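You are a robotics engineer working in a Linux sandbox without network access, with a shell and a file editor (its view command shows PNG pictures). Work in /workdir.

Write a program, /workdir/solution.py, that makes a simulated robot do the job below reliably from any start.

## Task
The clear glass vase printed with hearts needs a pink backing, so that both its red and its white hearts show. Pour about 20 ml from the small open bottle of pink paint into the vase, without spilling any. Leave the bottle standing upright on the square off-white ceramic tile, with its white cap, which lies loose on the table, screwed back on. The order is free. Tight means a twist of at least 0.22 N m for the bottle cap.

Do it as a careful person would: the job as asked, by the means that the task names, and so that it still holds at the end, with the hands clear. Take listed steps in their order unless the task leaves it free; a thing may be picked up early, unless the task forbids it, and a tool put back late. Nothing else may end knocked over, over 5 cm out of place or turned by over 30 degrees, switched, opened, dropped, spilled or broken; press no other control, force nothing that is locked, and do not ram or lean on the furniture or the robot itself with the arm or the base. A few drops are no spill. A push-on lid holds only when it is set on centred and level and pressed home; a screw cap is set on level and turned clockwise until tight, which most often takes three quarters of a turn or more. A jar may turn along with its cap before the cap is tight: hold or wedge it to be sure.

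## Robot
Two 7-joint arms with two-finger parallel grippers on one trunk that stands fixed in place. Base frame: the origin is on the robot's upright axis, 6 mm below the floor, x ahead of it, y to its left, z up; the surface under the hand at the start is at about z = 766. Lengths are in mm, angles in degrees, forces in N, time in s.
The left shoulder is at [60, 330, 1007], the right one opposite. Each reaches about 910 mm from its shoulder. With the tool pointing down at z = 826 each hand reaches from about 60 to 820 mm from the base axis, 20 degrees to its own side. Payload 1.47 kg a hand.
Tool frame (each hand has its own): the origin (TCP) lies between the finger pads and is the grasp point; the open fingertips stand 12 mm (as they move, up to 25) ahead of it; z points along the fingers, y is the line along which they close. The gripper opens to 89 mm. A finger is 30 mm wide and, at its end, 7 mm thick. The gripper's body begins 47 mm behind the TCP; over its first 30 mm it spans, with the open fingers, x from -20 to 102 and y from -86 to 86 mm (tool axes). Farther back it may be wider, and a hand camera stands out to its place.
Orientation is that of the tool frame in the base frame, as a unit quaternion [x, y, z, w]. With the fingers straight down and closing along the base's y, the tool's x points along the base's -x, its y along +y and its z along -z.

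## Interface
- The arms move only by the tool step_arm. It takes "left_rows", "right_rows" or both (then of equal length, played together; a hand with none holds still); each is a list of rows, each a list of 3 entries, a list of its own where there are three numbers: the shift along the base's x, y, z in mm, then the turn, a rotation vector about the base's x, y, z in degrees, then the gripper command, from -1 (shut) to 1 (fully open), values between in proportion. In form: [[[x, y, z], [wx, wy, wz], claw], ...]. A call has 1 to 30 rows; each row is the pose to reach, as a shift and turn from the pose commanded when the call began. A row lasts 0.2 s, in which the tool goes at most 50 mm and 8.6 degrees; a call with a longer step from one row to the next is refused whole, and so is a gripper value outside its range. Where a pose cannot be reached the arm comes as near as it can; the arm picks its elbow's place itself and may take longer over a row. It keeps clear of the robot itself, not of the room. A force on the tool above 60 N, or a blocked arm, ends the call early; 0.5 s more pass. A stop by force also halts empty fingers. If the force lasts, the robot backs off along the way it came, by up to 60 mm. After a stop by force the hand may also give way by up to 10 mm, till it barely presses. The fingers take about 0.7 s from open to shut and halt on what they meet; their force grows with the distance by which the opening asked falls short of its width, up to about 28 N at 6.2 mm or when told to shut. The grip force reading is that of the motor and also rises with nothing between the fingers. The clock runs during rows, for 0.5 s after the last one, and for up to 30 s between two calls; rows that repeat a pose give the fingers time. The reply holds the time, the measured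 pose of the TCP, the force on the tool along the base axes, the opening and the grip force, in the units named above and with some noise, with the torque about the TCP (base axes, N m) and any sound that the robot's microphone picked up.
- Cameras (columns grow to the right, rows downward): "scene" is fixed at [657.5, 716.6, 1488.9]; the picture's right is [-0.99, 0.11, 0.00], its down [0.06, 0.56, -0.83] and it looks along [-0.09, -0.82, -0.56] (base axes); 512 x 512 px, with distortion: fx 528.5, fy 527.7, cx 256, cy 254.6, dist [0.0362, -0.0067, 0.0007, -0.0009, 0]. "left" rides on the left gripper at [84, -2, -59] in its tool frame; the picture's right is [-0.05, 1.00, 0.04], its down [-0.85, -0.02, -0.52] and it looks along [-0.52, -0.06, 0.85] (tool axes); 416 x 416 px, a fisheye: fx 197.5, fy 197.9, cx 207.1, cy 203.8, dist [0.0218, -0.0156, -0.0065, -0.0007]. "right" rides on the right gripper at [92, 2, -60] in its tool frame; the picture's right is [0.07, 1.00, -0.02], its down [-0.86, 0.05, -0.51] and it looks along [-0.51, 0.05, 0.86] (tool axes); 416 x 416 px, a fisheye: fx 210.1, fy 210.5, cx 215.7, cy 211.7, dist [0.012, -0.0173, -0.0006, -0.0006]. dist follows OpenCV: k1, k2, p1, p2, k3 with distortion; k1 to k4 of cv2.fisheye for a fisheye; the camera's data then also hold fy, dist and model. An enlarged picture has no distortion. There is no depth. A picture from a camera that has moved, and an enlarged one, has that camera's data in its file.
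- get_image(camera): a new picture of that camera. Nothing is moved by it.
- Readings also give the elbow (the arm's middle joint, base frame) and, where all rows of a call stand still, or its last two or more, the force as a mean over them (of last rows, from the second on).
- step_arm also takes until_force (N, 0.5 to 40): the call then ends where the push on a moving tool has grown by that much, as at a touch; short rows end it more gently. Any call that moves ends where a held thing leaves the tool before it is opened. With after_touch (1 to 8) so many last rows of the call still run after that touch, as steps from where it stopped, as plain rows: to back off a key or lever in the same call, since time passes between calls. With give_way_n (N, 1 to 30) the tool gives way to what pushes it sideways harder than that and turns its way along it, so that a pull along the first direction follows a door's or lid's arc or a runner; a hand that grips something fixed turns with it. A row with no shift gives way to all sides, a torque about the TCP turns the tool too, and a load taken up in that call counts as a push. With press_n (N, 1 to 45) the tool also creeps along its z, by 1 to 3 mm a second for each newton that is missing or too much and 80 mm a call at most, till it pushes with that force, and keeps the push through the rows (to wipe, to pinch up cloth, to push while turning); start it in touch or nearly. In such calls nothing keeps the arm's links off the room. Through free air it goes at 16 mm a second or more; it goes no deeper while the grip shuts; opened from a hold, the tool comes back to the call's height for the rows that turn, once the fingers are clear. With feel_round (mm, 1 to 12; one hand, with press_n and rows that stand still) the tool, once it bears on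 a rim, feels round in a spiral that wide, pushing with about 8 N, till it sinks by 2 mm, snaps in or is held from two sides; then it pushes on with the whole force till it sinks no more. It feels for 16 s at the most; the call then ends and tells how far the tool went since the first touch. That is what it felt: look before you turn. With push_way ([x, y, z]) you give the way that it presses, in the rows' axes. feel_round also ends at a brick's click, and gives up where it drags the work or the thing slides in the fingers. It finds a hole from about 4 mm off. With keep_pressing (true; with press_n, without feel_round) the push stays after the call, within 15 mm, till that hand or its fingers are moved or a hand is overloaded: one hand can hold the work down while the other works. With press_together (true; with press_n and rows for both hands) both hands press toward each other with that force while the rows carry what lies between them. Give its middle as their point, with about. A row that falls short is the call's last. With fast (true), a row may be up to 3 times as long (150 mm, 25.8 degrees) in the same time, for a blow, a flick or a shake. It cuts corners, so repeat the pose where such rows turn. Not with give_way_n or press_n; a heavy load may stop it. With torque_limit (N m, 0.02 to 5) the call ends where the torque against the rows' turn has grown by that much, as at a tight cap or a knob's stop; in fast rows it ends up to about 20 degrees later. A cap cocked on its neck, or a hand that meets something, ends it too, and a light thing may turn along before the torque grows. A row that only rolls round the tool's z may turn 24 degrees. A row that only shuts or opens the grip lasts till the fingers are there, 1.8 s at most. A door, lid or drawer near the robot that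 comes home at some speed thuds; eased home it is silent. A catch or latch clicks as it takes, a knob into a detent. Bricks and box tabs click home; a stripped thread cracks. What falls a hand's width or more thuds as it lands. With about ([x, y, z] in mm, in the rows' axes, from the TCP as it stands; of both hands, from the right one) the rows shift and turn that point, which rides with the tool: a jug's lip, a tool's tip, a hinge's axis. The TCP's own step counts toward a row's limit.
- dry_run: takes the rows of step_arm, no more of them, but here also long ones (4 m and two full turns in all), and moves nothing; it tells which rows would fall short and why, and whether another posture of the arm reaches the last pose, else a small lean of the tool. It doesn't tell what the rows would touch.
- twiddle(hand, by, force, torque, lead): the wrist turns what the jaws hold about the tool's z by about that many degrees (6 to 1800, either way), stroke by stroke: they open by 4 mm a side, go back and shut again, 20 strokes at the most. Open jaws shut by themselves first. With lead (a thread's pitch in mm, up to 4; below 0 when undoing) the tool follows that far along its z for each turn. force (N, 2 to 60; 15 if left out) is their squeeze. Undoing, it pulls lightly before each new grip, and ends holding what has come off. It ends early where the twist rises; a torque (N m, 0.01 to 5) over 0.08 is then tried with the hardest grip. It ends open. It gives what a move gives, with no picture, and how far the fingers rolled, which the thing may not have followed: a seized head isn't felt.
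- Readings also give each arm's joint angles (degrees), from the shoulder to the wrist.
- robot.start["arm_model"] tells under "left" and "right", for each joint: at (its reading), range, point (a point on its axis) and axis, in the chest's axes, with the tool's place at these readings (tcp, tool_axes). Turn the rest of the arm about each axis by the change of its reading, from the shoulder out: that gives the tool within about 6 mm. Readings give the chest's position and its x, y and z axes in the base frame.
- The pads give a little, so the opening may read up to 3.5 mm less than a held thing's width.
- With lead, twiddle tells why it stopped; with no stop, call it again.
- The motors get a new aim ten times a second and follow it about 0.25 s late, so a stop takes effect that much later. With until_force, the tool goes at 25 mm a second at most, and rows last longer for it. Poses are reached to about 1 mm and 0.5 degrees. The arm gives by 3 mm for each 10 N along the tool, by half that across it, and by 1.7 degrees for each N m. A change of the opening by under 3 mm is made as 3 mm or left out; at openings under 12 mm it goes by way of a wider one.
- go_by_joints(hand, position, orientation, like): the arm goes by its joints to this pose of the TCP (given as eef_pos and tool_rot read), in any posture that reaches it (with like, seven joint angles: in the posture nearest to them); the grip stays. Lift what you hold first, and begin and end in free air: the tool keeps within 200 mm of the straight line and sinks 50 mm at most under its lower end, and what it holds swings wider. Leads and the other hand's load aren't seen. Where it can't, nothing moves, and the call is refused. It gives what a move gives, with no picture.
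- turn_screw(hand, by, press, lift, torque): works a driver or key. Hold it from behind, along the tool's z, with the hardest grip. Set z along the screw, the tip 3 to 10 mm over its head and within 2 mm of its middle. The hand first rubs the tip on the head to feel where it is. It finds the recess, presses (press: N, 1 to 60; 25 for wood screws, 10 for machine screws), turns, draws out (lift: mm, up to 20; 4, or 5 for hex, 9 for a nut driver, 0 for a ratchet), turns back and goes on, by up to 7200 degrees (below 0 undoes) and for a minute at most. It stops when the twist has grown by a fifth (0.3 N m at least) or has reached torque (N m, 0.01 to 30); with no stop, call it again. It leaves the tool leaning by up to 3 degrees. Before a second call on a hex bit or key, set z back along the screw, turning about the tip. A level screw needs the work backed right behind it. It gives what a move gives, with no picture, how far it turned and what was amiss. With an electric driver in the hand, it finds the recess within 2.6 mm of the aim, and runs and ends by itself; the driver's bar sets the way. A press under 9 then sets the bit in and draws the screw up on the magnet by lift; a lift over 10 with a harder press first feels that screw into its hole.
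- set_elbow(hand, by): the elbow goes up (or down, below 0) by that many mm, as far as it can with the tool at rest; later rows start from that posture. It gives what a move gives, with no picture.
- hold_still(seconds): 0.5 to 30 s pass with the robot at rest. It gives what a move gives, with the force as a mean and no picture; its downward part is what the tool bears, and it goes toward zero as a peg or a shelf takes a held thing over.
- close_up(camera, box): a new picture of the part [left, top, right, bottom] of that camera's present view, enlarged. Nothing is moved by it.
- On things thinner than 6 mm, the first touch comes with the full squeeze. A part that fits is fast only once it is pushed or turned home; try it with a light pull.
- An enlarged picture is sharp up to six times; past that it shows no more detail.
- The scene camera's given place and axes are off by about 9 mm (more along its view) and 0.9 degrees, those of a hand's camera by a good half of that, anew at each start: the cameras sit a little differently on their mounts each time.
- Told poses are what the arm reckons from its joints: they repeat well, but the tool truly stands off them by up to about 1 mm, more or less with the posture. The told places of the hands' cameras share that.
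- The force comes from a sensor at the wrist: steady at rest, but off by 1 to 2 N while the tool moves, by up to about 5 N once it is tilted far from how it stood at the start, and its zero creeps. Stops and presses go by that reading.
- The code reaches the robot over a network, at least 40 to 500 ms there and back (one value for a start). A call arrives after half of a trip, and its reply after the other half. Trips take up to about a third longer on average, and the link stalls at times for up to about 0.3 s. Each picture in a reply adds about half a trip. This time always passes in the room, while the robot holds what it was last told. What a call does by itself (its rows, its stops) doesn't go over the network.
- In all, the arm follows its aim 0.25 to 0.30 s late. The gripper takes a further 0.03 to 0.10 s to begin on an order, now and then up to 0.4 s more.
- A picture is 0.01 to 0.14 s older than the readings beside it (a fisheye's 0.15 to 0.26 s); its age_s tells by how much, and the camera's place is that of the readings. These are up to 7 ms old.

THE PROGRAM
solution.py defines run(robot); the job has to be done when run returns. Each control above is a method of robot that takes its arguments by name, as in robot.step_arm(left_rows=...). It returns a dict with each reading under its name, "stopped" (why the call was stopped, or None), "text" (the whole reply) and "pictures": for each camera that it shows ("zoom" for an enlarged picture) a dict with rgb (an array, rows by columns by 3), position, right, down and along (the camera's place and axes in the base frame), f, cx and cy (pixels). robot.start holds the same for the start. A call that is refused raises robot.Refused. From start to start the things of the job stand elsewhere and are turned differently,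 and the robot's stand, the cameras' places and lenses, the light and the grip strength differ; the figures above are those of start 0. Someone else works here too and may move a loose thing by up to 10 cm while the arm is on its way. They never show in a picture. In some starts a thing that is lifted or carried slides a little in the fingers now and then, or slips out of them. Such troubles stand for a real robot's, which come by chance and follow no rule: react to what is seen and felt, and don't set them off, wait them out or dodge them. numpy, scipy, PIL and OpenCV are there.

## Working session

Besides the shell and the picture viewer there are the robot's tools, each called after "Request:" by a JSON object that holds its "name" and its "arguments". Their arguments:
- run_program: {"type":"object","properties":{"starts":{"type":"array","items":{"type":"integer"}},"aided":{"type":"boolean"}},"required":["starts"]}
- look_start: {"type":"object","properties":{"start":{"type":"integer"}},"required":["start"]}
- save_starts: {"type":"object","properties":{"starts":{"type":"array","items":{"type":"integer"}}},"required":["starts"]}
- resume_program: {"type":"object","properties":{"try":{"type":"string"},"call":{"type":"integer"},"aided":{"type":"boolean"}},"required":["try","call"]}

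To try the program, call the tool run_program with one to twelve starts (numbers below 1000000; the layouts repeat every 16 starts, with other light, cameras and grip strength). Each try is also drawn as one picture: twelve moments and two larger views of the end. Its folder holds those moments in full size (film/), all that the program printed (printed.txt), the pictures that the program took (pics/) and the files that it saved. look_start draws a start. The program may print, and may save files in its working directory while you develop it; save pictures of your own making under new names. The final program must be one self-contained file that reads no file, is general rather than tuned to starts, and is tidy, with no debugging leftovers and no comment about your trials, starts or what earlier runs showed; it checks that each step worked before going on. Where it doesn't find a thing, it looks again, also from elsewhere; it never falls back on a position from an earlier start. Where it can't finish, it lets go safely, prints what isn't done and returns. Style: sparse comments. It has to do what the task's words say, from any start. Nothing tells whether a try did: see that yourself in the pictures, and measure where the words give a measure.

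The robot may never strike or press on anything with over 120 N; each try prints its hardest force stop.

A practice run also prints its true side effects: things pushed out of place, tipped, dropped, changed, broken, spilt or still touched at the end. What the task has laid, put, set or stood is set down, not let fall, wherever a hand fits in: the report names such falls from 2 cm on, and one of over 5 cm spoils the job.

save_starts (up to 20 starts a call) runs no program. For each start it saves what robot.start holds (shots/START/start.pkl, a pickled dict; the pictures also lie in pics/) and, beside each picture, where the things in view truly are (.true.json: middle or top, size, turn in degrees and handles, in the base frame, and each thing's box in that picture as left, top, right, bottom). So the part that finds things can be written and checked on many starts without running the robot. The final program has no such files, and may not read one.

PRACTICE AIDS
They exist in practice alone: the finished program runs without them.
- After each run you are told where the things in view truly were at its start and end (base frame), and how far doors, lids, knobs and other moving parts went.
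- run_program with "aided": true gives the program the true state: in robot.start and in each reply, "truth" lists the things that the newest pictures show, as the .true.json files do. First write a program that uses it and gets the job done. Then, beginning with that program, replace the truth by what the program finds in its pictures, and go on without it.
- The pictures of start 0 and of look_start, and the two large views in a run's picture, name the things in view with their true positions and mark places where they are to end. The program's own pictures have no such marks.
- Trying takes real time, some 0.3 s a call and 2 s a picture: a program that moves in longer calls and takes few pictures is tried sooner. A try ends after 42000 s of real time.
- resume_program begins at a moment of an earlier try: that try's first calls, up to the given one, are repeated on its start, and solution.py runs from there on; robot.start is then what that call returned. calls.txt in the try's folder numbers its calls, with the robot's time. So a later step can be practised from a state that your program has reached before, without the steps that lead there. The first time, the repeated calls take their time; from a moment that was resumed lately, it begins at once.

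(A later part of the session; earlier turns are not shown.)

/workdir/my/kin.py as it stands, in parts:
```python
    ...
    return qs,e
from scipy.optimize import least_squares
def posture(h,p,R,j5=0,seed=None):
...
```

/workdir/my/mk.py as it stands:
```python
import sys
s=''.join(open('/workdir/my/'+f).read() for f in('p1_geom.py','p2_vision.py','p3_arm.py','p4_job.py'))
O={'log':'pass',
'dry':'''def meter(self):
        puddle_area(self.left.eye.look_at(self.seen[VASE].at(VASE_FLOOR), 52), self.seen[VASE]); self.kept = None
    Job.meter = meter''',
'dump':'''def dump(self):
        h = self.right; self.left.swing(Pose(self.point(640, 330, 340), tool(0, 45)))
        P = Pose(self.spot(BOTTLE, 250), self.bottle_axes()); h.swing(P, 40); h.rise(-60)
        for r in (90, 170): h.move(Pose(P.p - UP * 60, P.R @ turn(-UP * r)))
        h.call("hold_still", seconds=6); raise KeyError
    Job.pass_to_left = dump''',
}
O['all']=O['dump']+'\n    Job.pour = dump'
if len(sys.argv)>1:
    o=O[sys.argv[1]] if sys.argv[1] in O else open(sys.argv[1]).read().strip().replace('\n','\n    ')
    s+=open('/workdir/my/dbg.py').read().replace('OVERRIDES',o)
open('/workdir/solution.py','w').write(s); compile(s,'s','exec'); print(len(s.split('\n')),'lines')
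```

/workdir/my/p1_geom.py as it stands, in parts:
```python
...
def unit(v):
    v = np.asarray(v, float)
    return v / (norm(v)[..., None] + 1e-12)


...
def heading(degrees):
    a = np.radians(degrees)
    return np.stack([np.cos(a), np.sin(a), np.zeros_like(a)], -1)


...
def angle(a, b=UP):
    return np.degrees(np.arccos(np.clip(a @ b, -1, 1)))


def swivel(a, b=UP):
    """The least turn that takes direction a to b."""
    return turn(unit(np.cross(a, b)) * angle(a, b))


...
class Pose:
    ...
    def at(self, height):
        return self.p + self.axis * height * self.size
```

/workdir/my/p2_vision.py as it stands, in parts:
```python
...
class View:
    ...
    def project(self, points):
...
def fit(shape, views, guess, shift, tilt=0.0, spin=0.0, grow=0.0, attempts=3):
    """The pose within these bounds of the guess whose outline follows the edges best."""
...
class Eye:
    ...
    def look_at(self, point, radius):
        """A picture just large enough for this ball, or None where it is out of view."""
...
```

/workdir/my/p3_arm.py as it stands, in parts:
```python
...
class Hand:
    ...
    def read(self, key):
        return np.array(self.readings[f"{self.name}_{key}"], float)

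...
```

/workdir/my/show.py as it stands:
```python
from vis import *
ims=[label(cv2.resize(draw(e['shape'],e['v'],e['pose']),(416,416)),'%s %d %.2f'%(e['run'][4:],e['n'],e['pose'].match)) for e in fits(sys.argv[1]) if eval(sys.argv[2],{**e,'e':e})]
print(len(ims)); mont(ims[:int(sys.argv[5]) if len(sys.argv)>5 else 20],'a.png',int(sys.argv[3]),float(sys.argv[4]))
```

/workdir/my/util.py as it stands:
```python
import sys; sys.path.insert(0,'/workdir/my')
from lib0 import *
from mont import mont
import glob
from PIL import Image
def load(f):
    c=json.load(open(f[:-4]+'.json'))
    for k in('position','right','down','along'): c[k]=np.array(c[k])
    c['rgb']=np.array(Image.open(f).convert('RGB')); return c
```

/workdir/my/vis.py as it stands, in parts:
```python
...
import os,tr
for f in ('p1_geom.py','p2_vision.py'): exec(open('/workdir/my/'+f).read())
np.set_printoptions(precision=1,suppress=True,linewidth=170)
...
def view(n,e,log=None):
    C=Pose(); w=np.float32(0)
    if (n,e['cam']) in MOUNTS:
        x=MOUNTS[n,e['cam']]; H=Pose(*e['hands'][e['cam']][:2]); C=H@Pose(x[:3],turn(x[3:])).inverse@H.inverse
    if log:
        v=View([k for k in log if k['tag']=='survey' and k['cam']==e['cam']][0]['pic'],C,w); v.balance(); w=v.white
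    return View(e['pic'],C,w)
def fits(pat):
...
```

```bash
cd /workdir && cat solution.py; cat runs/014_start105/printed.txt | cut -c1-1500; echo; cat runs/012_start105/log.txt | cut -c1-170
```

```text
"""Pour 20 ml of pink paint into the vase, cap the bottle and stand it on the tile."""
from dataclasses import dataclass, field, replace
from functools import cached_property

import cv2
import numpy as np
from scipy.optimize import brentq, least_squares
from scipy.spatial.transform import Rotation

UP = np.array([0.0, 0.0, 1.0])
LEVEL = np.eye(3)


class Trouble(Exception):
    """A step did not work."""


# ---------------------------------------------------------------- geometry

def norm(v):
    return np.linalg.norm(v, axis=-1)


def unit(v):
    v = np.asarray(v, float)
    return v / (norm(v)[..., None] + 1e-12)


def turn(degrees):
    return Rotation.from_rotvec(np.radians(degrees)).as_matrix()


def turn_of(matrix):
    return np.degrees(Rotation.from_matrix(matrix).as_rotvec())


def heading(degrees):
    a = np.radians(degrees)
    return np.stack([np.cos(a), np.sin(a), np.zeros_like(a)], -1)


def bearing(v):
    return np.degrees(np.arctan2(v[1], v[0]))


def angle(a, b=UP):
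    return np.degrees(np.arccos(np.clip(a @ b, -1, 1)))


def swivel(a, b=UP):
    """The least turn that takes direction a to b."""
    return turn(unit(np.cross(a, b)) * angle(a, b))


def tool(yaw, dip):
    """Tool axes: fingers toward yaw and dip below level, closing level, camera on top."""
    c, s = np.cos(np.radians(dip)), np.sin(np.radians(dip))
    x, z = s * heading(yaw) + c * UP, c * heading(yaw) - s * UP
    return np.column_stack([x, np.cross(z, x), z])


@dataclass
class Pose:
    """Place and axes; of a thing, its foot, with its size against the usual and how well it was seen."""
    p: np.ndarray = field(default_factory=lambda: np.zeros(3))
    R: np.ndarray = field(default_factory=lambda: LEVEL)
    size: float = 1.0
    match: float = 0.0

    def __matmul__(self, other):
        return replace(other, p=self.p + self.R @ other.p, R=self.R @ other.R)

    @property
    def inverse(self):
        return Pose(-self.R.T @ self.p, self.R.T)

    @property
    def axis(self):
        return self.R[:, 2]

    def at(self, height):
        return self.p + self.axis * height * self.size


# ---------------------------------------------------------------- shapes

def strokes(lines, spacing):
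    """Cut lines into short strokes, each a pair of points."""
    parts = []
    for a, b in np.array(lines, float).reshape(-1, 2, 3):
        points = np.linspace(a, b, int(norm(b - a) / spacing) + 2)
        parts.append(np.stack([points[:-1], points[1:]], 1))
    return np.concatenate(parts)


def pink(red, blue, light):
    return (red > 0.25) & (red < 1.0) & (blue > -0.14)


def pale(red, blue, light):
    return (abs(red - 0.08) < 0.22) & (abs(blue + 0.12) < 0.28) & (light > -1.9)


class Edged:
    """A shape of straight edges."""

    def __init__(self, name, lines, spacing, height=0.0, colour=None):
        self.name, self.height, self.colour = name, height, colour
        self.strokes = strokes(lines, spacing)
        self.extent = norm(self.strokes).max()
        self.spins = np.arange(0, 90, 6.0)

    def outline(self, eye):
        return self.strokes


class Round:
    """A body of revolution: its profile and the rings that show on it, as (height, radius)."""

    def __init__(self, name, profile, rings, bore=0.0, colour=None):
        self.name, self.rings, self.bore, self.colour = name, rings, bore, colour
        self.h, self.r = np.array([(0, 0), *profile, (profile[-1][0], 0)], float).T
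        self.height, self.radius = self.h[-1], self.r.max()
        self.extent = np.hypot(self.height / 2, self.radius)
        self.spins = np.zeros(1)

    def outline(self, eye):
        angles = np.arange(0, 360, 9.0)
        arcs = heading(bearing(eye) + angles[:, None] + [-4.5, 4.5])
        dh, dr = np.diff(self.h), np.diff(self.r)
        across, offset = dh * norm(eye[:2]), dh * self.r[1:] + dr * (eye[2] - self.h[1:])
        facing = np.outer(across, np.cos(np.radians(angles))) > offset[:, None]
        parts = [arcs * r + UP * h for h, r in self.rings]
        for h, r, below, above in zip(self.h[1:], self.r[1:], facing, facing[1:]):
            if (h, r) not in self.rings:
                parts.append(arcs[below != above] * r + UP * h)
        for i in np.flatnonzero(abs(offset) < across):
            for side in (-1, 1):
                out = heading(bearing(eye) + side * np.degrees(np.arccos(offset[i] / across[i])))
                parts.append(strokes([out * self.r[k] + UP * self.h[k] for k in (i, i + 1)], self.height / 16))
        parts = np.concatenate(parts)
        return parts[self.shows(parts.mean(1), eye)] if self.colour else parts

    def shows(self, points, eye):
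        rays = points + unit(eye - points) * np.linspace(0.05, 2, 24)[:, None, None] * self.extent
        inside = norm(rays[..., :2]) < np.interp(rays[..., 2], self.h[1:-1], self.r[1:-1], 0, 0) - 0.2
        at_top = points + (eye - points) * (self.height - points[:, 2:]) / (eye[2] - points[:, 2:] + 1e-9)
        return ~inside.any(0) | (norm(at_top[:, :2]) < self.bore) & (points[:, 2] > 0.8 * self.height)


BODY = [(0, 15.5), (1.5, 16.5), (62.5, 16.5), (70.5, 10.5)]
BOTTLE = Round("paint bottle", BODY + [(82.5, 10.5)], [(82.5, 10.5), (82.5, 9.45), (69.7, 9.45)], 9.45, pink)
CAP = Round("cap", [(0, 13.7), (22.4, 13.7), (23.8, 13.1)], [(23.8, 13.1)], colour=pale)
CAPPED = Round("capped bottle", BODY + [(71, 13.7), (93.4, 13.7), (94.8, 13.1)],
               [(71, 13.7), (94.8, 13.1)], colour=lambda *colour: pink(*colour) | pale(*colour))
VASE = Round("vase", [(0, 40.5), (4, 41.5), (146, 42.3)], [(146, 42.3), (146, 40.6), (11, 41.3)])
TILE = Edged("tile", heading(np.add.outer([0.0, 90, 180, 270], [-45, 45])) * 106 + UP * 5, 12, 6.0, pale)
FINGERS = Edged("fingers", [np.multiply(line, [1, side, 1]) for side in (-1, 1) for line in (
    [(-11, 44.4, 10.3), (11, 44.4, 10.3)], [(-14.7, 44.4, -26), (-14.7, 44.4, 7)],
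    [(9.4, 55.7, 0), (9.4, 55.7, 7)], [(9.4, 56.95, -26), (9.4, 56.95, -5)],
    [(13.3, 47, 11.6), (13.3, 50.5, 11.6)])], 2)


# ---------------------------------------------------------------- pictures

class View:
    def __init__(self, picture, correction, white):
        self.lens, self.rgb, self.white = picture, picture["rgb"], white
        axes = np.column_stack([picture[key] for key in ("right", "down", "along")])
        self.pose = correction @ Pose(np.array(picture["position"], float), axes)

    def project(self, points):
        lens, q = self.lens, (points - self.pose.p) @ self.pose.R
        if lens.get("model") == "fisheye":
            r = np.hypot(q[..., 0], q[..., 1]) + 1e-9
            t = np.arctan2(r, q[..., 2])
            k = t * np.polyval([*lens["dist"][::-1], 1], np.minimum(t, 1.4) ** 2) / r
        else:
            k = 1 / np.maximum(q[..., 2], 1.0)
            if lens.get("model"):
                k = k * np.polyval([*lens["dist"][1::-1], 1], np.minimum(norm(q[..., :2]) * k, 1.2) ** 2)
        return q[..., :2] * k[..., None] * [lens["f"], lens.get("fy", lens["f"])] + [lens["cx"], lens["cy"]]

    @cached_property
    def tone(self):
        return cv2.GaussianBlur(np.log(self.rgb.astype(np.float32) + 12), (0, 0), 0.8)

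    @cached_property
    def edges(self):
        """Each pixel's edge as a vector at twice its angle, of length 1 where it is distinct."""
        gx, gy = cv2.Scharr(self.tone, -1, 1, 0) / 32, cv2.Scharr(self.tone, -1, 0, 1) / 32
        xx, xy, yy = (gx * gx).sum(-1), (gx * gy).sum(-1), (gy * gy).sum(-1)
        grain = 8 * float(np.quantile(xx + yy, 0.25)) + 3e-5
        return np.dstack([yy - xx, -2 * xy]) / (cv2.dilate(xx + yy, None) + grain)[..., None]

    @property
    def colour(self):
        """Logarithms of red to green, blue to green and brightness, against the work top's white."""
        colour = self.tone[..., [0, 2, 1]] - self.tone[..., [1]] * np.float32([1, 1, 0])
        return np.moveaxis(colour - self.white, -1, 0)

    def balance(self):
        colour = self.colour[:, self.rgb.max(-1) < 250]
        self.white = self.white + np.median(colour[:, colour[2] >= np.quantile(colour[2], 0.7)], 1)

    def mask(self, shape):
        return np.float32(shape.colour(*self.colour) if shape.colour else np.ones(self.rgb.shape[:2]))

    def outline(self, shape, pose):
        return self.project(shape.outline((pose.inverse @ self.pose).p) @ pose.R.T * pose.size + pose.p)[None]


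def sample(image, pixels):
    return cv2.remap(image, np.clip(pixels, -9, 9999).astype(np.float32), None, cv2.INTER_LINEAR)


def blurred(image, sigma):
    return cv2.GaussianBlur(image, (0, 0), sigma)


def agreement(edges, pixels, enough):
    """How well the picture's edges run along the strokes, up to 1, for each of many outlines."""
    dx, dy = np.moveaxis(pixels[:, :, 1] - pixels[:, :, 0], -1, 0)
    length = np.hypot(dx, dy) + 1e-6
    seen = sample(edges, (pixels[:, :, 0] + pixels[:, :, 1]) / 2)
    along = (seen[..., 0] * (dx * dx - dy * dy) + seen[..., 1] * 2 * dx * dy) / length ** 2
    return np.average(np.clip(along / enough, -1, 1), 1, length)


def coloured(mask, pixels):
    """1 for each outline whose inside has the colour, down to 0.2 for one without it."""
    rim = pixels[:, :, 0]
    middle = (rim.min(1, keepdims=True) + rim.max(1, keepdims=True)) / 2
    inside = middle + (rim - middle) * np.resize([0.85, 0.65, 0.4], (rim.shape[1], 1))
    return np.clip(sample(mask, inside).mean(1) * 2.5, 0.2, 1)


def sweep(shape, view, middle, reach):
    """Likely poses on the table round the middle, the best first."""
    step = 4 if len(shape.spins) == 1 else 7
    edges, mask = blurred(view.edges, step / 3.3), view.mask(shape)
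    block = (np.mgrid[:16, :16, :1].reshape(3, -1).T - [8, 8, 0]) * step
    n = int(np.ceil(reach / 8 / step))
    found = []
    for index in np.ndindex(n, n):
        centre = middle + np.r_[np.array(index) - (n - 1) / 2, 0] * 16 * step
        for R in turn(np.outer(shape.spins, UP)):
            outline = shape.outline(R.T @ (view.pose.p - centre)) @ R.T
            pixels = view.project(outline[::len(outline) // 70 + 1] + (centre + block)[:, None, None])
            match = agreement(edges, pixels, 0.25) * coloured(mask, pixels)
            found.append(Pose(centre + block[match.argmax()], R, match=match.max()))
    found = sorted((pose for pose in found if pose.match > 0.35), key=lambda pose: -pose.match)[:60]
    return [a for i, a in enumerate(found) if all(norm(a.p - b.p) > shape.extent / 2 for b in found[:i])]


def fit(shape, views, guess, shift, tilt=0.0, spin=0.0, grow=0.0, attempts=3):
    """The pose within these bounds of the guess whose outline follows the edges best."""
    bounds = np.r_[np.ones(3) * shift, tilt, tilt, spin, grow]

    def placed(tries):
        change = tries * bounds
        R, size = guess.R @ turn(change[:, 3:6]), guess.size * (1 + change[:, 6])
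        return guess.p + change[:, :3] + (guess.axis - R[:, :, 2]) * 0.8 * shape.height, R, size

    def evolve(seed):
        rng = np.random.default_rng(seed)
        tries = rng.uniform(-1, 1, (3000, 7))
        tries[:600] *= np.linspace(0, 0.5, 600)[:, None]
        pose = guess
        for coarse in 0.82 ** np.arange(26):
            p, R, size = placed(tries)
            match = 0
            for view in views:
                eye = (pose.inverse @ view.pose).p
                reach = view.lens["f"] * bounds[:3].max() / norm(eye - UP * shape.height / 2)
                blur = np.clip(reach * coarse / (40, 20, 10)[seed % 3], 1.2, 14)
                points = shape.outline(eye).reshape(-1, 3) @ (R * size[:, None, None]).transpose(0, 2, 1)
                pixels = view.project(points + p[:, None]).reshape(len(p), -1, 2, 2)
                match = match + agreement(blurred(view.edges, blur), pixels, 0.5 / blur if coarse > 0.1 else 1)
            order = np.argsort(-match * (1 - 0.01 * (tries ** 2).sum(1)))[:40]
            pose = Pose(p[order[0]], R[order[0]], size[order[0]], match[order[0]])
            a, b, c = tries[rng.choice(order, (3, 260))]
            bred = a + (b - c) * rng.uniform(0, 1, (260, 1)) ** 2 + rng.normal(0, 0.1 * coarse, (260, 7))
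            tries = np.vstack([tries[order], np.clip(bred, -1, 1)])
        return pose

    best = max(map(evolve, range(attempts)), key=lambda pose: pose.match)
    best.match = sum(agreement(blurred(view.edges, 1.2), view.outline(shape, best), 0.25)[0] for view in views)
    return best


class Eye:
    """A camera, fixed or riding on a hand."""

    def __init__(self, robot, name, carrier=Pose):
        self.robot, self.name, self.carrier = robot, name, carrier
        self.mount_error, self.white = Pose(), np.float32(0)
        self.whole = self.place = None

    def view(self, picture):
        return View(picture, self.carrier() @ self.mount_error.inverse @ self.carrier().inverse, self.white)

    def look(self):
        return self.view(self.robot.get_image(camera=self.name)["pictures"][self.name])

    def adapt(self):
        self.whole = self.look()
        self.whole.balance()
        self.white, self.place = self.whole.white, self.carrier().inverse @ self.whole.pose

    def look_at(self, point, radius):
        """A picture just large enough for this ball, or None where it is out of view."""
        self.whole.pose = camera = self.carrier() @ self.place
        rim = point + heading(np.arange(0, 360, 30.0)) @ swivel(unit(point - camera.p)) * radius
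        size, middle = len(self.whole.rgb), self.whole.project(point)
        half = max(np.ptp(self.whole.project(rim), axis=0).max() / 2, size / 14)
        if abs(middle - size / 2).max() > size / 2 + half / 2:
            return None
        if half > 0.4 * size:
            return self.look()
        middle = np.clip(middle, half, size - half)
        box = [int(edge) for edge in (*(middle - half), *(middle + half))]
        return self.view(self.robot.close_up(camera=self.name, box=box)["pictures"]["zoom"])

    def calibrate(self):
        """Find how the camera sits on its hand from where the open fingers appear."""
        self.adapt()
        hand = self.carrier()
        views = [self.look_at(hand.p + hand.R @ [0, y, -5], 33) for y in (-47, 47)]
        fingers = fit(FINGERS, views, fit(FINGERS, views, hand, 22, attempts=6), 4, tilt=2, spin=2)
        if fingers.match > 0.75:
            self.mount_error = hand.inverse @ fingers
            self.place = self.mount_error.inverse @ self.place
        return fingers.match > 0.75

    def measure(self, shape, guess, doubt, least=0.72):
        """The pose of a thing that stands near the guess, or None."""
        view = self.look_at(guess.at(shape.height / 2), shape.extent + 0.7 * doubt + 3)
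        if view is None:
            return None
        pose = fit(shape, [view], replace(guess, size=1.0), [doubt, doubt, 0],
                   spin=8 * (len(shape.spins) > 1), grow=0.08)
        pose.match *= coloured(view.mask(shape), view.outline(shape, pose))[0]
        return pose if pose.match > least else None

    def search(self, shape, middle, reach):
< truncated lines 347-376 >
...   return np.r_[p - pose.p, 5 * turn_of(R @ pose.R.T), 0.03 * (joints[4] - roll), 0.01 * joints[2]]

        if seed is None:
            seed = [self.axes[0, 2] * self.radial(pose.p), 25, 0, 110, roll, 10, 0]
        fit = least_squares(error, seed, bounds=tuple(self.range), max_nfev=60)
        return fit.x, norm(fit.fun[:6])

    def radial(self, p):
        return bearing(p - self.shoulder)


class Hand:
    def __init__(self, robot, name, readings):
        self.robot, self.name, self.readings = robot, name, readings
        self.chain = Chain(robot.start["arm_model"][name], np.array(readings["chest position"]))
        self.eye = Eye(robot, name, lambda: self.pose)
        self.claw = 1.0
        self.load = self.grip = None

    def read(self, key):
        return np.array(self.readings[f"{self.name}_{key}"], float)

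    @property
    def pose(self):
        return Pose(self.read("eef_pos"), Rotation.from_quat(self.read("tool_rot")).as_matrix())

    @property
    def gap(self):
        return float(self.read("finger_gap"))

    @property
    def held(self):
        return self.pose @ self.grip

    def call(self, control, **arguments):
        """Returns why the call was stopped, or ''."""
        try:
            reply = getattr(self.robot, control)(**arguments)
        except self.robot.Refused as refusal:
            raise Trouble(f"a move of the {self.name} arm was refused: {refusal}")
        self.readings.update(reply)
        if self.load and self.gap < 8:
            name, self.load = self.load.name, None
            raise Trouble(f"the {name} slipped out of the {self.name} hand")
        return reply["stopped"] or ""

    def follow(self, poses, **options):
        """Go through the poses, one a row."""
        start = self.pose
        for i in range(0, len(poses), 28):
            part = poses[i:i + 28]
            rows = [[(to.p - start.p).tolist(), turn_of(to.R @ start.R.T).tolist(), self.claw] for to in part]
            stopped = self.call("step_arm", **{self.name + "_rows": rows}, **options)
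            if stopped:
                return stopped
            start = part[-1]
        return ""

    def line(self, goal, step):
        start = self.pose
        twist = turn_of(goal.R @ start.R.T)
        n = int(max(norm(goal.p - start.p) / step, norm(twist) / 6)) + 1
        return [Pose(start.p + (goal.p - start.p) * t, turn(twist * t) @ start.R) for t in np.arange(1, n + 1) / n]

    def arrive(self, goal, stopped):
        if stopped or norm(self.pose.p - goal.p) > 8:
            raise Trouble(f"the {self.name} arm stopped short: {stopped or 'out of reach'}")

    def move(self, goal, step=20, **options):
        self.arrive(goal, self.follow(self.line(goal, step) + [goal], **options))

    def rise(self, height, step=20):
        self.move(Pose(UP * height) @ self.pose, step)

    def touch_down(self, depth):
        return bool(self.follow(self.line(Pose(-UP * depth) @ self.pose, 2), until_force=4))

    def swing(self, goal, roll=0, seed=None):
        """Go through free air by the joints, into a known posture."""
        joints, _ = self.chain.posture(goal, roll, seed)
        self.arrive(goal, self.call("go_by_joints", hand=self.name, position=goal.p.tolist(), like=joints.tolist(),
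                                    orientation=Rotation.from_matrix(goal.R).as_quat().tolist()))

    def open_to(self, gap):
        self.claw, self.load = float(np.clip(gap / 44.4 - 1, -1, 1)), None
        self.arrive(self.pose, self.follow([self.pose] * 2))

    def shut_on(self, shape, pose):
        grip = self.pose.inverse @ pose
        self.open_to(0)
        if abs(self.gap + 0.5 - 2 * shape.radius * pose.size) > 3.5:
            self.open_to(60)
            raise Trouble(f"the fingers missed the {shape.name}")
        self.load, self.grip = shape, between_pads(grip)

    def see_load(self, doubt=18, attempts=3):
        """See how the load sits in the fingers by now. True if it has moved."""
        shape, before = self.load, self.held
        view = self.eye.look_at(before.at(shape.height - 14), 22 + doubt / 2)
        pose = fit(shape, [view], before, doubt, tilt=doubt, attempts=attempts) if view else Pose()
        if pose.match < 0.55:
            if doubt > 25:
                raise Trouble(f"the {shape.name} is not seen in the {self.name} hand")
            return self.see_load(2 * doubt, 6)
        moved = norm(pose.at(shape.height) - before.at(shape.height)) > 2.5 or angle(pose.axis, before.axis) > 3.5
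        if moved:
            self.grip = between_pads(self.pose.inverse @ pose)
        return moved

    def holding(self, foot, R):
        """The pose, with axes near R, that holds the load upright with its foot there."""
        R = swivel(R @ self.grip.axis) @ R
        return Pose(foot - R @ self.grip.p, R)


def between_pads(grip):
    """Shut pads centre a round thing and line it up."""
    return replace(grip, p=grip.p * [1, 0, 1], R=swivel(grip.axis, unit(grip.axis * [1, 0, 1])) @ grip.R)
def run(robot):
    rd=dict(robot.start); print(rd['right_eef_pos'],rd['left_eef_pos'])
    z=[[0,0,0],[0,0,0],-1]
    r=robot.step_arm(right_rows=[z]*5,press_n=6,feel_round=4); print(r['text'])
    robot.close_up(camera='left',box=[110,0,310,200])
    r=robot.twiddle(hand='right',by=900,force=25,torque=0.28,lead=2.5); print(r['text'])
    robot.close_up(camera='left',box=[110,0,310,200])
[574.9, -59.7, 1082.0] [573.8, -56.4, 979.4]
clock: 210.1
left_eef_pos: [573.9, -56.5, 977.6]
left_tool_rot: [0.608, -0.365, 0.606, 0.36]
left_contact_force: [0.0, -1.0, -1.3]
left_mean force: [0.01, -0.46, -5.17]
left_torque: [0.16, 0.11, -0.04]
left_finger_gap: 32.3
left_gripper_force: 27.7
left_joint angles: [-37.8, 90.0, 83.9, 129.4, -11.1, -30.2, -81.7]
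left_elbow: [322.9, 468.1, 1000.9]
right_eef_pos: [577.4, -61.6, 1072.0]
right_tool_rot: [0.97, 0.242, 0.0, -0.015]
right_contact_force: [0.1, 0.1, 1.0]
right_mean force: [-0.13, 0.12, 4.75]
right_torque: [0.07, -0.02, -0.01]
right_finger_gap: 26.9
right_gripper_force: 27.7
right_joint angles: [25.6, 22.1, 1.5, 70.9, 1.0, 86.6, -1.0]
right_elbow: [202.8, -260.1, 1259.1]
right joints allow a turn about the tool's z of: [180.0, -180.0]
the right tool went since the first touch: [2.2, -1.9, -7.6]
chest position: [0.0, 0.0, 1006.9]
chest axes: [[1.0, 0.0, -0.0001], [0.0, 1.0, 0.0], [0.0001, 0.0, 1.0]]
stopped in row 5 (right hand): it sank and bears again, or is held from two sides; the commanded pose is now the measured one
clock: 248.1
left_eef_pos: [573.8, -56.7, 976.7]
left_tool_rot: [0.608, -0.365, 0.606, 0.361]
left_contact_force: [-0.4, -0.3, 0.3]
left_mean force: [-0.51, -0.2, 0.19]
left_torque: [0.06, 0.08, 0.03]
left_finger_gap: 32.3
left_gripper_force: 28.4
left_joint angles: [-37.8, 90.2, 83.8, 129.4, -11.3, -30.2, -81.7]
left_elbow: [322.9, 468.9, 1000.1]
right_eef_pos: [575.2, -61.2, 1067.9]
right_tool_rot: [0.984, -0.176, 0.002, -0.013]
right_contact_force: [-0.1, -0.3, -0.3]
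right_mean force: [0.1, -0.33, -0.38]
right_torque: [0.04, 0.0, -0.01]
right_finger_gap: 40.1
right_gripper_force: 0.0
right_joint angles: [26.4, 20.8, 0.9, 73.6, 0.7, 84.5, 47.5]
right_elbow: [196.8, -261.0, 1261.9]
chest position: [-0.1, 0.0, 1006.9]
chest axes: [[1.0, 0.0, 0.0], [0.0, 1.0, 0.0], [0.0, 0.0, 1.0]]
fingers rolled: 457.0
strokes: 5
stopped: the twist at the wrist rose to the torque asked for

  0   0.0 > survey
  3   0.0 fit paint bottle <genexpr> measure [694.5  16.7 762. ] tilt 0.0 size 1.020 match 0.89 err [-20.5 -20.3  -6.7] 0
  5   0.0 fit vase <genexpr> measure [ 882.  -111.1  762. ] tilt 0.0 size 1.018 match 0.80 err [-20.  -29.1  -5.7] 0
  7   0.0 fit cap <genexpr> measure [ 473.3 -122.5  762. ] tilt 0.0 size 1.026 match 0.99 err
  9   0.0 fit tile <genexpr> measure [503.  104.7 762. ] tilt 0.0 size 1.039 match 0.96 err [-20.  -17.3  -7.9] 0
 14  14.0 fit fingers survey calibrate [ 701.   156.7 1110.9] tilt 134.8 size 1.000 match 0.88 err
 14  14.0 fit fingers survey calibrate [ 700.5  157.3 1111.5] tilt 134.7 size 1.000 match 0.96 err
 19  23.0 fit fingers survey calibrate [ 700.3 -114.9 1098. ] tilt 135.0 size 1.000 match 0.99 err
 19  23.0 fit fingers survey calibrate [ 700.3 -114.8 1098. ] tilt 134.9 size 1.000 match 1.00 err
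 19  23.0 > take_bottle
 19  23.0 > find
 20  23.0 fit vase looks measure [904.9 -80.8 762. ] tilt 0.0 size 1.029 match 0.94 err [ 2.9  1.2 -4.9] 0
 20  23.0 > find
 21  23.0 fit paint bottle looks measure [714.6  41.8 762. ] tilt 0.0 size 1.009 match 0.93 err [-0.4  4.8 -7.1] 0
 22  30.4 > pick
 25  33.5 fit paint bottle confirm measure [714.   38.1 762. ] tilt 0.0 size 1.021 match 0.95 err [-1.   1.1 -6.6] 0
 25  33.5 > level
 25  33.5 table 768.9 size 1.000 [770.0, 853.0]
 28  40.7 fit paint bottle confirm measure [713.8  37.  768.9] tilt 0.0 size 1.006 match 0.95 err [-1.2  0.  -0.3] 0
 28  40.7 > level
 28  40.7 table 771.7 size 0.993 [770.0, 853.0]
 31  46.8 fit paint bottle confirm measure [713.3  36.6 771.7] tilt 0.0 size 0.993 match 0.96 err [-1.7 -0.4  1.9] 0
 31  46.8 > level
 31  46.8 table 771.8 size 0.993 [770.0, 853.0]
 34  53.4 fit paint bottle g see_load [714.   38.2 831.9] tilt 1.2 size 0.993 match 0.94 err [-0.7 -0.2  2.1] 0
 36  58.1 fit paint bottle g see_load [713.2  37.9 971.8] tilt 0.4 size 0.993 match 0.97 err [-0.9 -0.4  1. ] 0
 36  58.1 > pour
 38  63.1 > find
 39  63.1 fit vase looks measure [901.7 -81.3 771.8] tilt 0.0 size 0.990 match 0.86 err [-0.3  0.7  2. ] 0
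 40  63.1 fit vase confirm measure [901.1 -81.1 771.8] tilt 0.0 size 0.987 match 0.85 err [-0.9  0.9  1.8] 0
 41  63.1 fit paint bottle g see_load [924.7 -79.2 964. ] tilt 13.9 size 0.993 match 0.90 err [-1.2  0.1  2. ] 13
 44  70.8 fit paint bottle g see_load [ 922.5 -109.8  957.6] tilt 25.1 size 0.993 match 0.91 err [-0.9  0.2  1.9] 25
 46  73.9 fit paint bottle g see_load [ 931.5 -135.6  947.9] tilt 49.7 size 0.993 match 0.89 err [-0.5  1.1  1.6] 50
 47  73.9 fit vase confirm measure [900.5 -80.5 771.8] tilt 0.0 size 0.991 match 0.88 err [-1.5  1.5  2.1] 0
 48  73.9 puddle 20.8 kept 48.0 tilt 50.0 []
 51  80.2 > back_off
 51  80.2 > put_back
 52  82.2 > set_down
 54  85.3 fit paint bottle g see_load [715.1  37.8 841.3] tilt 1.1 size 0.993 match 0.91 err [-0.6  0.4  1.5] 0
 56  88.7 fit paint bottle g see_load [714.5  37.4 797.2] tilt 1.1 size 0.993 match 0.92 err [-1.1 -0.1  2.4] 0
 58  94.9 STOP step_arm stopped in row 14 (right hand): the force on the tool changed by as much as was asked; the [710.8, 36.4, 823.5] 32.0 88.7
 61 100.9 > take_bottle
 61 100.9 > find
 62 100.9 fit vase looks measure [901.3 -81.2 771.8] tilt 0.0 size 0.986 match 0.92 err [-0.7  0.8  1.8] 0
 62 100.9 > find
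 63 100.9 fit paint bottle looks measure [714.6  37.9 771.8] tilt 0.0 size 0.990 match 0.95 err [-0.4  0.9  1.9] 0
 64 106.5 > pick
 67 108.8 fit paint bottle confirm measure [714.3  38.1 771.8] tilt 0.0 size 0.990 match 0.96 err [-0.7  1.1  1.8] 0
 67 108.8 > level
 67 108.8 table 768.3 size 1.000 [770.0, 853.0]
 70 116.7 fit paint bottle confirm measure [714.5  37.5 768.3] tilt 0.0 size 1.008 match 0.96 err [-0.5  0.5 -0.9] 0
 70 116.7 > level
 70 116.7 table 772.0 size 0.991 [770.0, 853.0]
 73 123.0 fit paint bottle confirm measure [713.8  37.2 772. ] tilt 0.0 size 0.992 match 0.94 err [-1.2  0.2  2.2] 0
 73 123.0 > level
 73 123.0 table 772.4 size 0.990 [770.0, 853.0]
 76 129.6 fit paint bottle g see_load [715.2  37.4 832.5] tilt 1.1 size 0.990 match 0.94 err [-0.5  0.   2.6] 0
 78 133.8 fit paint bottle g see_load [714.3  37.1 972.1] tilt 0.3 size 0.990 match 0.94 err [-0.8 -0.   2.2] 0
 78 133.8 > pass_to_left
 82 143.5 fit paint bottle g see_load [575.6 -60.3 972. ] tilt 0.3 size 0.990 match 0.95 err [-0.5 -0.5  2.1] 0
 84 148.0 fit paint bottle g see_load [575.9 -60.  972.2] tilt 0.3 size 0.990 match 0.93 err [-1.1 -0.2  2.3] 0
 89 157.3 fit paint bottle g see_load [574.7 -57.5 970.4] tilt 1.4 size 0.990 match 0.62 err [-0.6  1.7  0.4] 0
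 89 157.3 > close_bottle
 89 157.3 > bring_cap
 91 164.1 > find
 92 164.1 fit cap looks measure [501.6 -98.1 772.4] tilt 0.0 size 1.002 match 0.83 err [-0.4 -0.1  2.4] 0
 92 164.1 > pick
 95 167.6 fit cap confirm measure [502.4 -97.4 772.4] tilt 0.0 size 1.000 match 1.00 err [0.4 0.6 2.4] 0
 98 174.6 fit cap confirm measure [502.3 -97.5 772.4] tilt 0.0 size 0.993 match 0.99 err [0.3 0.5 2.3] 0
101 180.4 fit cap confirm measure [503.2 -97.9 772.4] tilt 0.0 size 0.980 match 0.93 err [1.2 0.1 2.1] 0
104 186.2 fit cap g see_load [503.  -97.1 832.6] tilt 1.4 size 0.980 match 0.96 err [0.8 0.7 2.4] 0
106 190.0 fit cap g see_load [503.1 -97.2 972.5] tilt 0.5 size 0.980 match 0.92 err [1.  0.7 2.3] 0
109 195.8 fit paint bottle g see_load [574.6 -57.5 970.7] tilt 1.5 size 0.990 match 0.62 err [-0.9  1.6  0.7] 0
110 195.8 fit cap g see_load [ 575.2  -60.4 1093.3] tilt 0.7 size 0.980 match 0.92 err [0.1 0.6 3.1] 0
112 199.0 fit cap g see_load [ 575.1  -60.6 1079.8] tilt 1.8 size 0.980 match 0.88 err [0.5 0.3 2.6] 1
114 203.6 STOP step_arm stopped in row 7 (right hand): the force on the tool changed by as much as was asked; the  [574.8, -60.1, 1082.1] 26.9 32.3
115 251.6 STOP twiddle the twist at the wrist rose to the torque asked for [575.2, -60.3, 1077.6] 40.1 32.3
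115 251.6 twiddle {'fingers rolled': 605.0} [575.2, -60.3, 1077.6]
118 254.5 fit capped bottle g see_load [575.4 -59.1 968.4] tilt 0.3 size 0.990 match 0.84 err [-0.4  0.1  0.5] 0
118 254.5 > stand_on_tile
118 254.5 > pass_to_right
120 257.6 fit capped bottle g see_load [575.4 -59.1 968.4] tilt 0.4 size 0.990 match 0.70 err [-0.5  0.1  0.5] 0
127 274.6 > find
128 274.6 fit tile looks measure [519.1 124.4 772.4] tilt 0.0 size 0.996 match 0.96 err [-3.9  2.4  2.3] 0
130 277.4 fit capped bottle g see_load [519.6 123.5 971.9] tilt 0.5 size 0.990 match 0.89 err [-0.4  0.2  1.9] 0
132 280.5 fit tile confirm measure [519.4 123.5 772.4] tilt 0.0 size 1.000 match 0.96 err [-3.6  1.5  2.4] 0
133 280.5 fit capped bottle g see_load [518.6 125.7 971.8] tilt 0.6 size 0.990 match 0.87 err [-0.3  0.4  1.9] 0
135 284.2 fit tile confirm measure [519.2 123.8 772.4] tilt 0.0 size 0.998 match 0.97 err [-3.8  1.8  2.3] 0
136 284.2 fit capped bottle g see_load [519.2 121.7 882.2] tilt 1.2 size 0.990 match 0.90 err [-0.4 -0.5  2.3] 0
138 287.4 fit tile confirm measure [519.1 123.6 772.4] tilt 0.0 size 0.998 match 0.81 err [-3.9  1.6  2.3] 0
138 287.4 > set_down
140 289.1 fit capped bottle g see_load [517.3 121.7 847.5] tilt 2.1 size 0.990 match 0.90 err [-0.8 -1.1  2.6] 0
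142 291.9 fit capped bottle g see_load [520.2 123.9 803.5] tilt 1.0 size 0.990 match 0.85 err [-0.2  0.2  2.6] 0
144 297.5 STOP step_arm stopped in row 14 (right hand): the force on the tool changed by as much as was asked; the [519.7, 125.0, 839.9] 32.0 88.4
148 303.5 fit tile confirm measure [519.1 123.7 772.4] tilt 0.0 size 0.997 match 0.88 err [-3.9  1.7  2.3] 0
149 303.5 fit capped bottle <genexpr> measure [520.  124.5 779. ] tilt 0.0 size 0.998 match 0.97 err [0.  0.5 3.4] 0
```

```bash
cd /workdir/my && cat pud.py mont.py tr.py; cat ../runs/013_start105/printed.txt | cut -c1-700 | head -40
```

```text
from util import *
def rect(c,C,half=50,step=0.4):
    g=np.arange(-half,half,step); X,Y=np.meshgrid(g,g)
    u=project(c,np.stack([X+C[0],Y+C[1],X*0+C[2]],-1)).astype(np.float32)
    return cv2.remap(c['rgb'],u[...,0],u[...,1],cv2.INTER_LINEAR),np.hypot(X,Y)
def area(c,C,half=50,lim=42):
    im,r=rect(c,C,half); l=np.log(cv2.GaussianBlur(im.astype(np.float32),(0,0),1)+4)
    a=l[...,0]-l[...,1]; b=l[...,2]-l[...,1]
    m=((a>0.22)&(a<0.8)&(b>0.07)&(r<lim)).astype(np.uint8)
    m=cv2.morphologyEx(m,cv2.MORPH_OPEN,cv2.getStructuringElement(2,(7,7)))
    if not m.any(): return 0,im
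    h=cv2.convexHull(cv2.findNonZero(m)); cv2.polylines(im,[h],True,(0,0,255),1)
    return cv2.contourArea(h)*.16/100,im
if __name__=='__main__':
    fs=sorted(glob.glob('../runs/009_start3/pics/*zoom.png'))
    g=[fs[2+4*i:6+4*i] for i in range(14)]; C=[805,-98,756+14]; out=[]
    for th,f in zip([74,78,80,82,84,86,88,90,92,92,92,50,50,50],g):
        a0,_=area(load(f[0]),C); a1,im=area(load(f[1]),C); print(th,round(a0,1),round(a1,1))
    print([round(area(load(f),C,70,60)[0],1) for f in fs[-5:-1]], area(load(fs[-1]),[615,-165,759],90,60)[0])
    f=sorted(glob.glob('../runs/006_start3/pics/*zoom.png'))[-1]
    print(area(load(f),[605,-155,759],120,85)[0])
import sys
from PIL import Image
def mont(files,out,cols=3,scale=1.0):
    ims=[Image.open(f).convert('RGB') if isinstance(f,str) else Image.fromarray(f) for f in files]
    ims=[i.resize((int(i.width*scale),int(i.height*scale)),Image.LANCZOS) for i in ims]
    w=max(i.width for i in ims);h=max(i.height for i in ims)
    rows=(len(ims)+cols-1)//cols
    M=Image.new('RGB',(w*cols,h*rows))
    for k,i in enumerate(ims): M.paste(i,((k%cols)*w,(k//cols)*h))
    M.save(out)
if __name__=='__main__':
    mont(sys.argv[4:],sys.argv[1],int(sys.argv[2]),float(sys.argv[3]))
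import json,pickle
def truth(s):
    seen={}
    for c in ['scene','left','right']:
        d=json.load(open(f'/workdir/shots/{s}/pics/000_{c}.true.json'))
        for t in d['things']: seen.setdefault(t['name'],t)
    return seen
def start(s): return pickle.load(open(f'/workdir/shots/{s}/start.pkl','rb'))
[575.6, -57.6, 1082.4] [573.9, -56.3, 979.4]
clock: 251.2
left_eef_pos: [572.3, -58.0, 978.1]
left_tool_rot: [0.607, -0.366, 0.606, 0.362]
left_contact_force: [-2.5, -3.0, -5.3]
left_mean force: [0.24, 0.01, -5.52]
left_torque: [0.28, -0.03, 0.01]
left_finger_gap: 32.3
left_gripper_force: 27.8
left_joint angles: [-37.7, 90.1, 83.9, 129.5, -11.2, -30.3, -81.7]
left_elbow: [323.7, 468.0, 1001.0]
right_eef_pos: [574.7, -62.4, 1073.7]
right_tool_rot: [0.914, 0.405, 0.004, -0.003]
right_contact_force: [2.2, 2.3, 5.5]
right_mean force: [-0.64, -0.4, 5.3]
right_torque: [0.13, -0.06, -0.03]
right_finger_gap: 0.0
right_gripper_force: 21.7
right_joint angles: [21.0, 21.7, 8.7, 71.4, -2.9, 86.7, -18.6]
right_elbow: [202.9, -267.1, 1260.0]
right joints allow a turn about the tool's z of: [200.0, -160.0]
the right tool went since the first touch: [-1.0, -5.1, 1.1]
chest position: [-0.1, 0.0, 1006.9]
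chest axes: [[1.0, 0.0, 0.0], [0.0, 1.0, 0.0], [0.0, 0.0, 1.0]]
clock: 288.8
left_eef_pos: [573.6, -56.5, 979.2]
left_tool_rot: [0.608, -0.363, 0.607, 0.362]
left_contact_force: [-0.2, -0.7, -0.7]
left_mean force: [0.05, -0.85, -1.23]
left_torque: [0.05, 0.09, 0.02]
left_finger_gap: 32.3
left_gripper_force: 27.8
left_joint angles: [-37.8, 90.2, 84.1, 129.4, -11.2, -30.2, -81.5]
left_elbow: [323.0, 468.1, 1000.8]
right_eef_pos: [575.4, -60.6, 1075.1]
right_tool_rot: [0.914, 0.406, -0.004, 0.001]
right_contact_force: [-0.4, 0.1, 0.3]
right_mean force: [-0.64, 0.44, 0.9]
right_torque: [0.06, -0.02, -0.02]
right_finger_gap: 0.0
```

```bash
cd /workdir/my && mkdir -p old/v2 && cp p?_*.py dbg.py mk.py old/v2/ && python - <<'E'
import re
def sub(f,a,b,n=1):
    s=open(f).read(); assert s.count(a)>=1,(f,a); open(f,'w').write(s.replace(a,b) if n==0 else s.replace(a,b,n))
sub('p1_geom.py','import brentq, least_squares','import least_squares')
sub('p2_vision.py','np.linspace(0.05, 2, 24)','np.linspace(0, 2, 25)')
sub('p2_vision.py','''    def look_at(self, point, radius):
        """A picture just large enough for this ball, or None where it is out of view."""
        self.whole.pose = camera = self.carrier() @ self.place
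        rim = point + heading(np.arange(0, 360, 30.0)) @ swivel(unit(point - camera.p)) * radius
        size, middle = len(self.whole.rgb), self.whole.project(point)
        half = max(np.ptp(self.whole.project(rim), axis=0).max() / 2, size / 14)
''','''    def look_at(self, points, radius):
        """A picture just large enough for balls round these points, or None where they are out of view."""
        self.whole.pose = camera = self.carrier() @ self.place
        circle, size = heading(np.arange(0, 360, 30.0)) * radius, len(self.whole.rgb)
        rim = self.whole.project(np.vstack([p + circle @ swivel(unit(p - camera.p)) for p in np.atleast_2d(points)]))
        middle, half = (rim.min(0) + rim.max(0)) / 2, max(np.ptp(rim, axis=0).max() / 2, size / 14)
''')
sub('p3_arm.py','view = self.eye.look_at(before.at(shape.height - 14), 22 + doubt / 2)','view = self.eye.look_at([before.at(10), before.at(shape.height - 10)], shape.radius + 4 + doubt / 2)')
E
cat > t11.py <<'E'
from vis import *
for e in fits('012*'):
    if e['kind'] in('paint bottle','capped bottle') and e['n'] in (34,41,89,109,118,120):
        a,k=e['args']; f=fit(e['shape'],e['views'],e['guess'],*a,**k); t=e['truth']
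        print(e['n'],e['v'].rgb.shape,'%.2f %.2f'%(e['pose'].match,f.match),f.at(t['size'][2]/2)-t['centre'],angle(f.axis))
E
python t11.py; python show.py '012*' 'n in (48,89,109,118,120,112)' 3 0.8
```

```text
34 (416, 416, 3) 0.94 0.94 [-0.7 -0.2  2.1] 1.1872806890579701
41 (416, 416, 3) 0.90 0.90 [-1.2  0.1  2. ] 13.984125519247026
89 (416, 416, 3) 0.62 0.69 [-0.6  1.7  0.4] 1.406161158239783
109 (416, 416, 3) 0.62 0.69 [-0.9  1.7  0.7] 1.4787760250386799
118 (416, 416, 3) 0.84 0.86 [-0.5  0.3  0.4] 0.33332941901326346
120 (416, 416, 3) 0.70 0.76 [-0.7  0.7 -0.5] 0.9104570216097487
6
```

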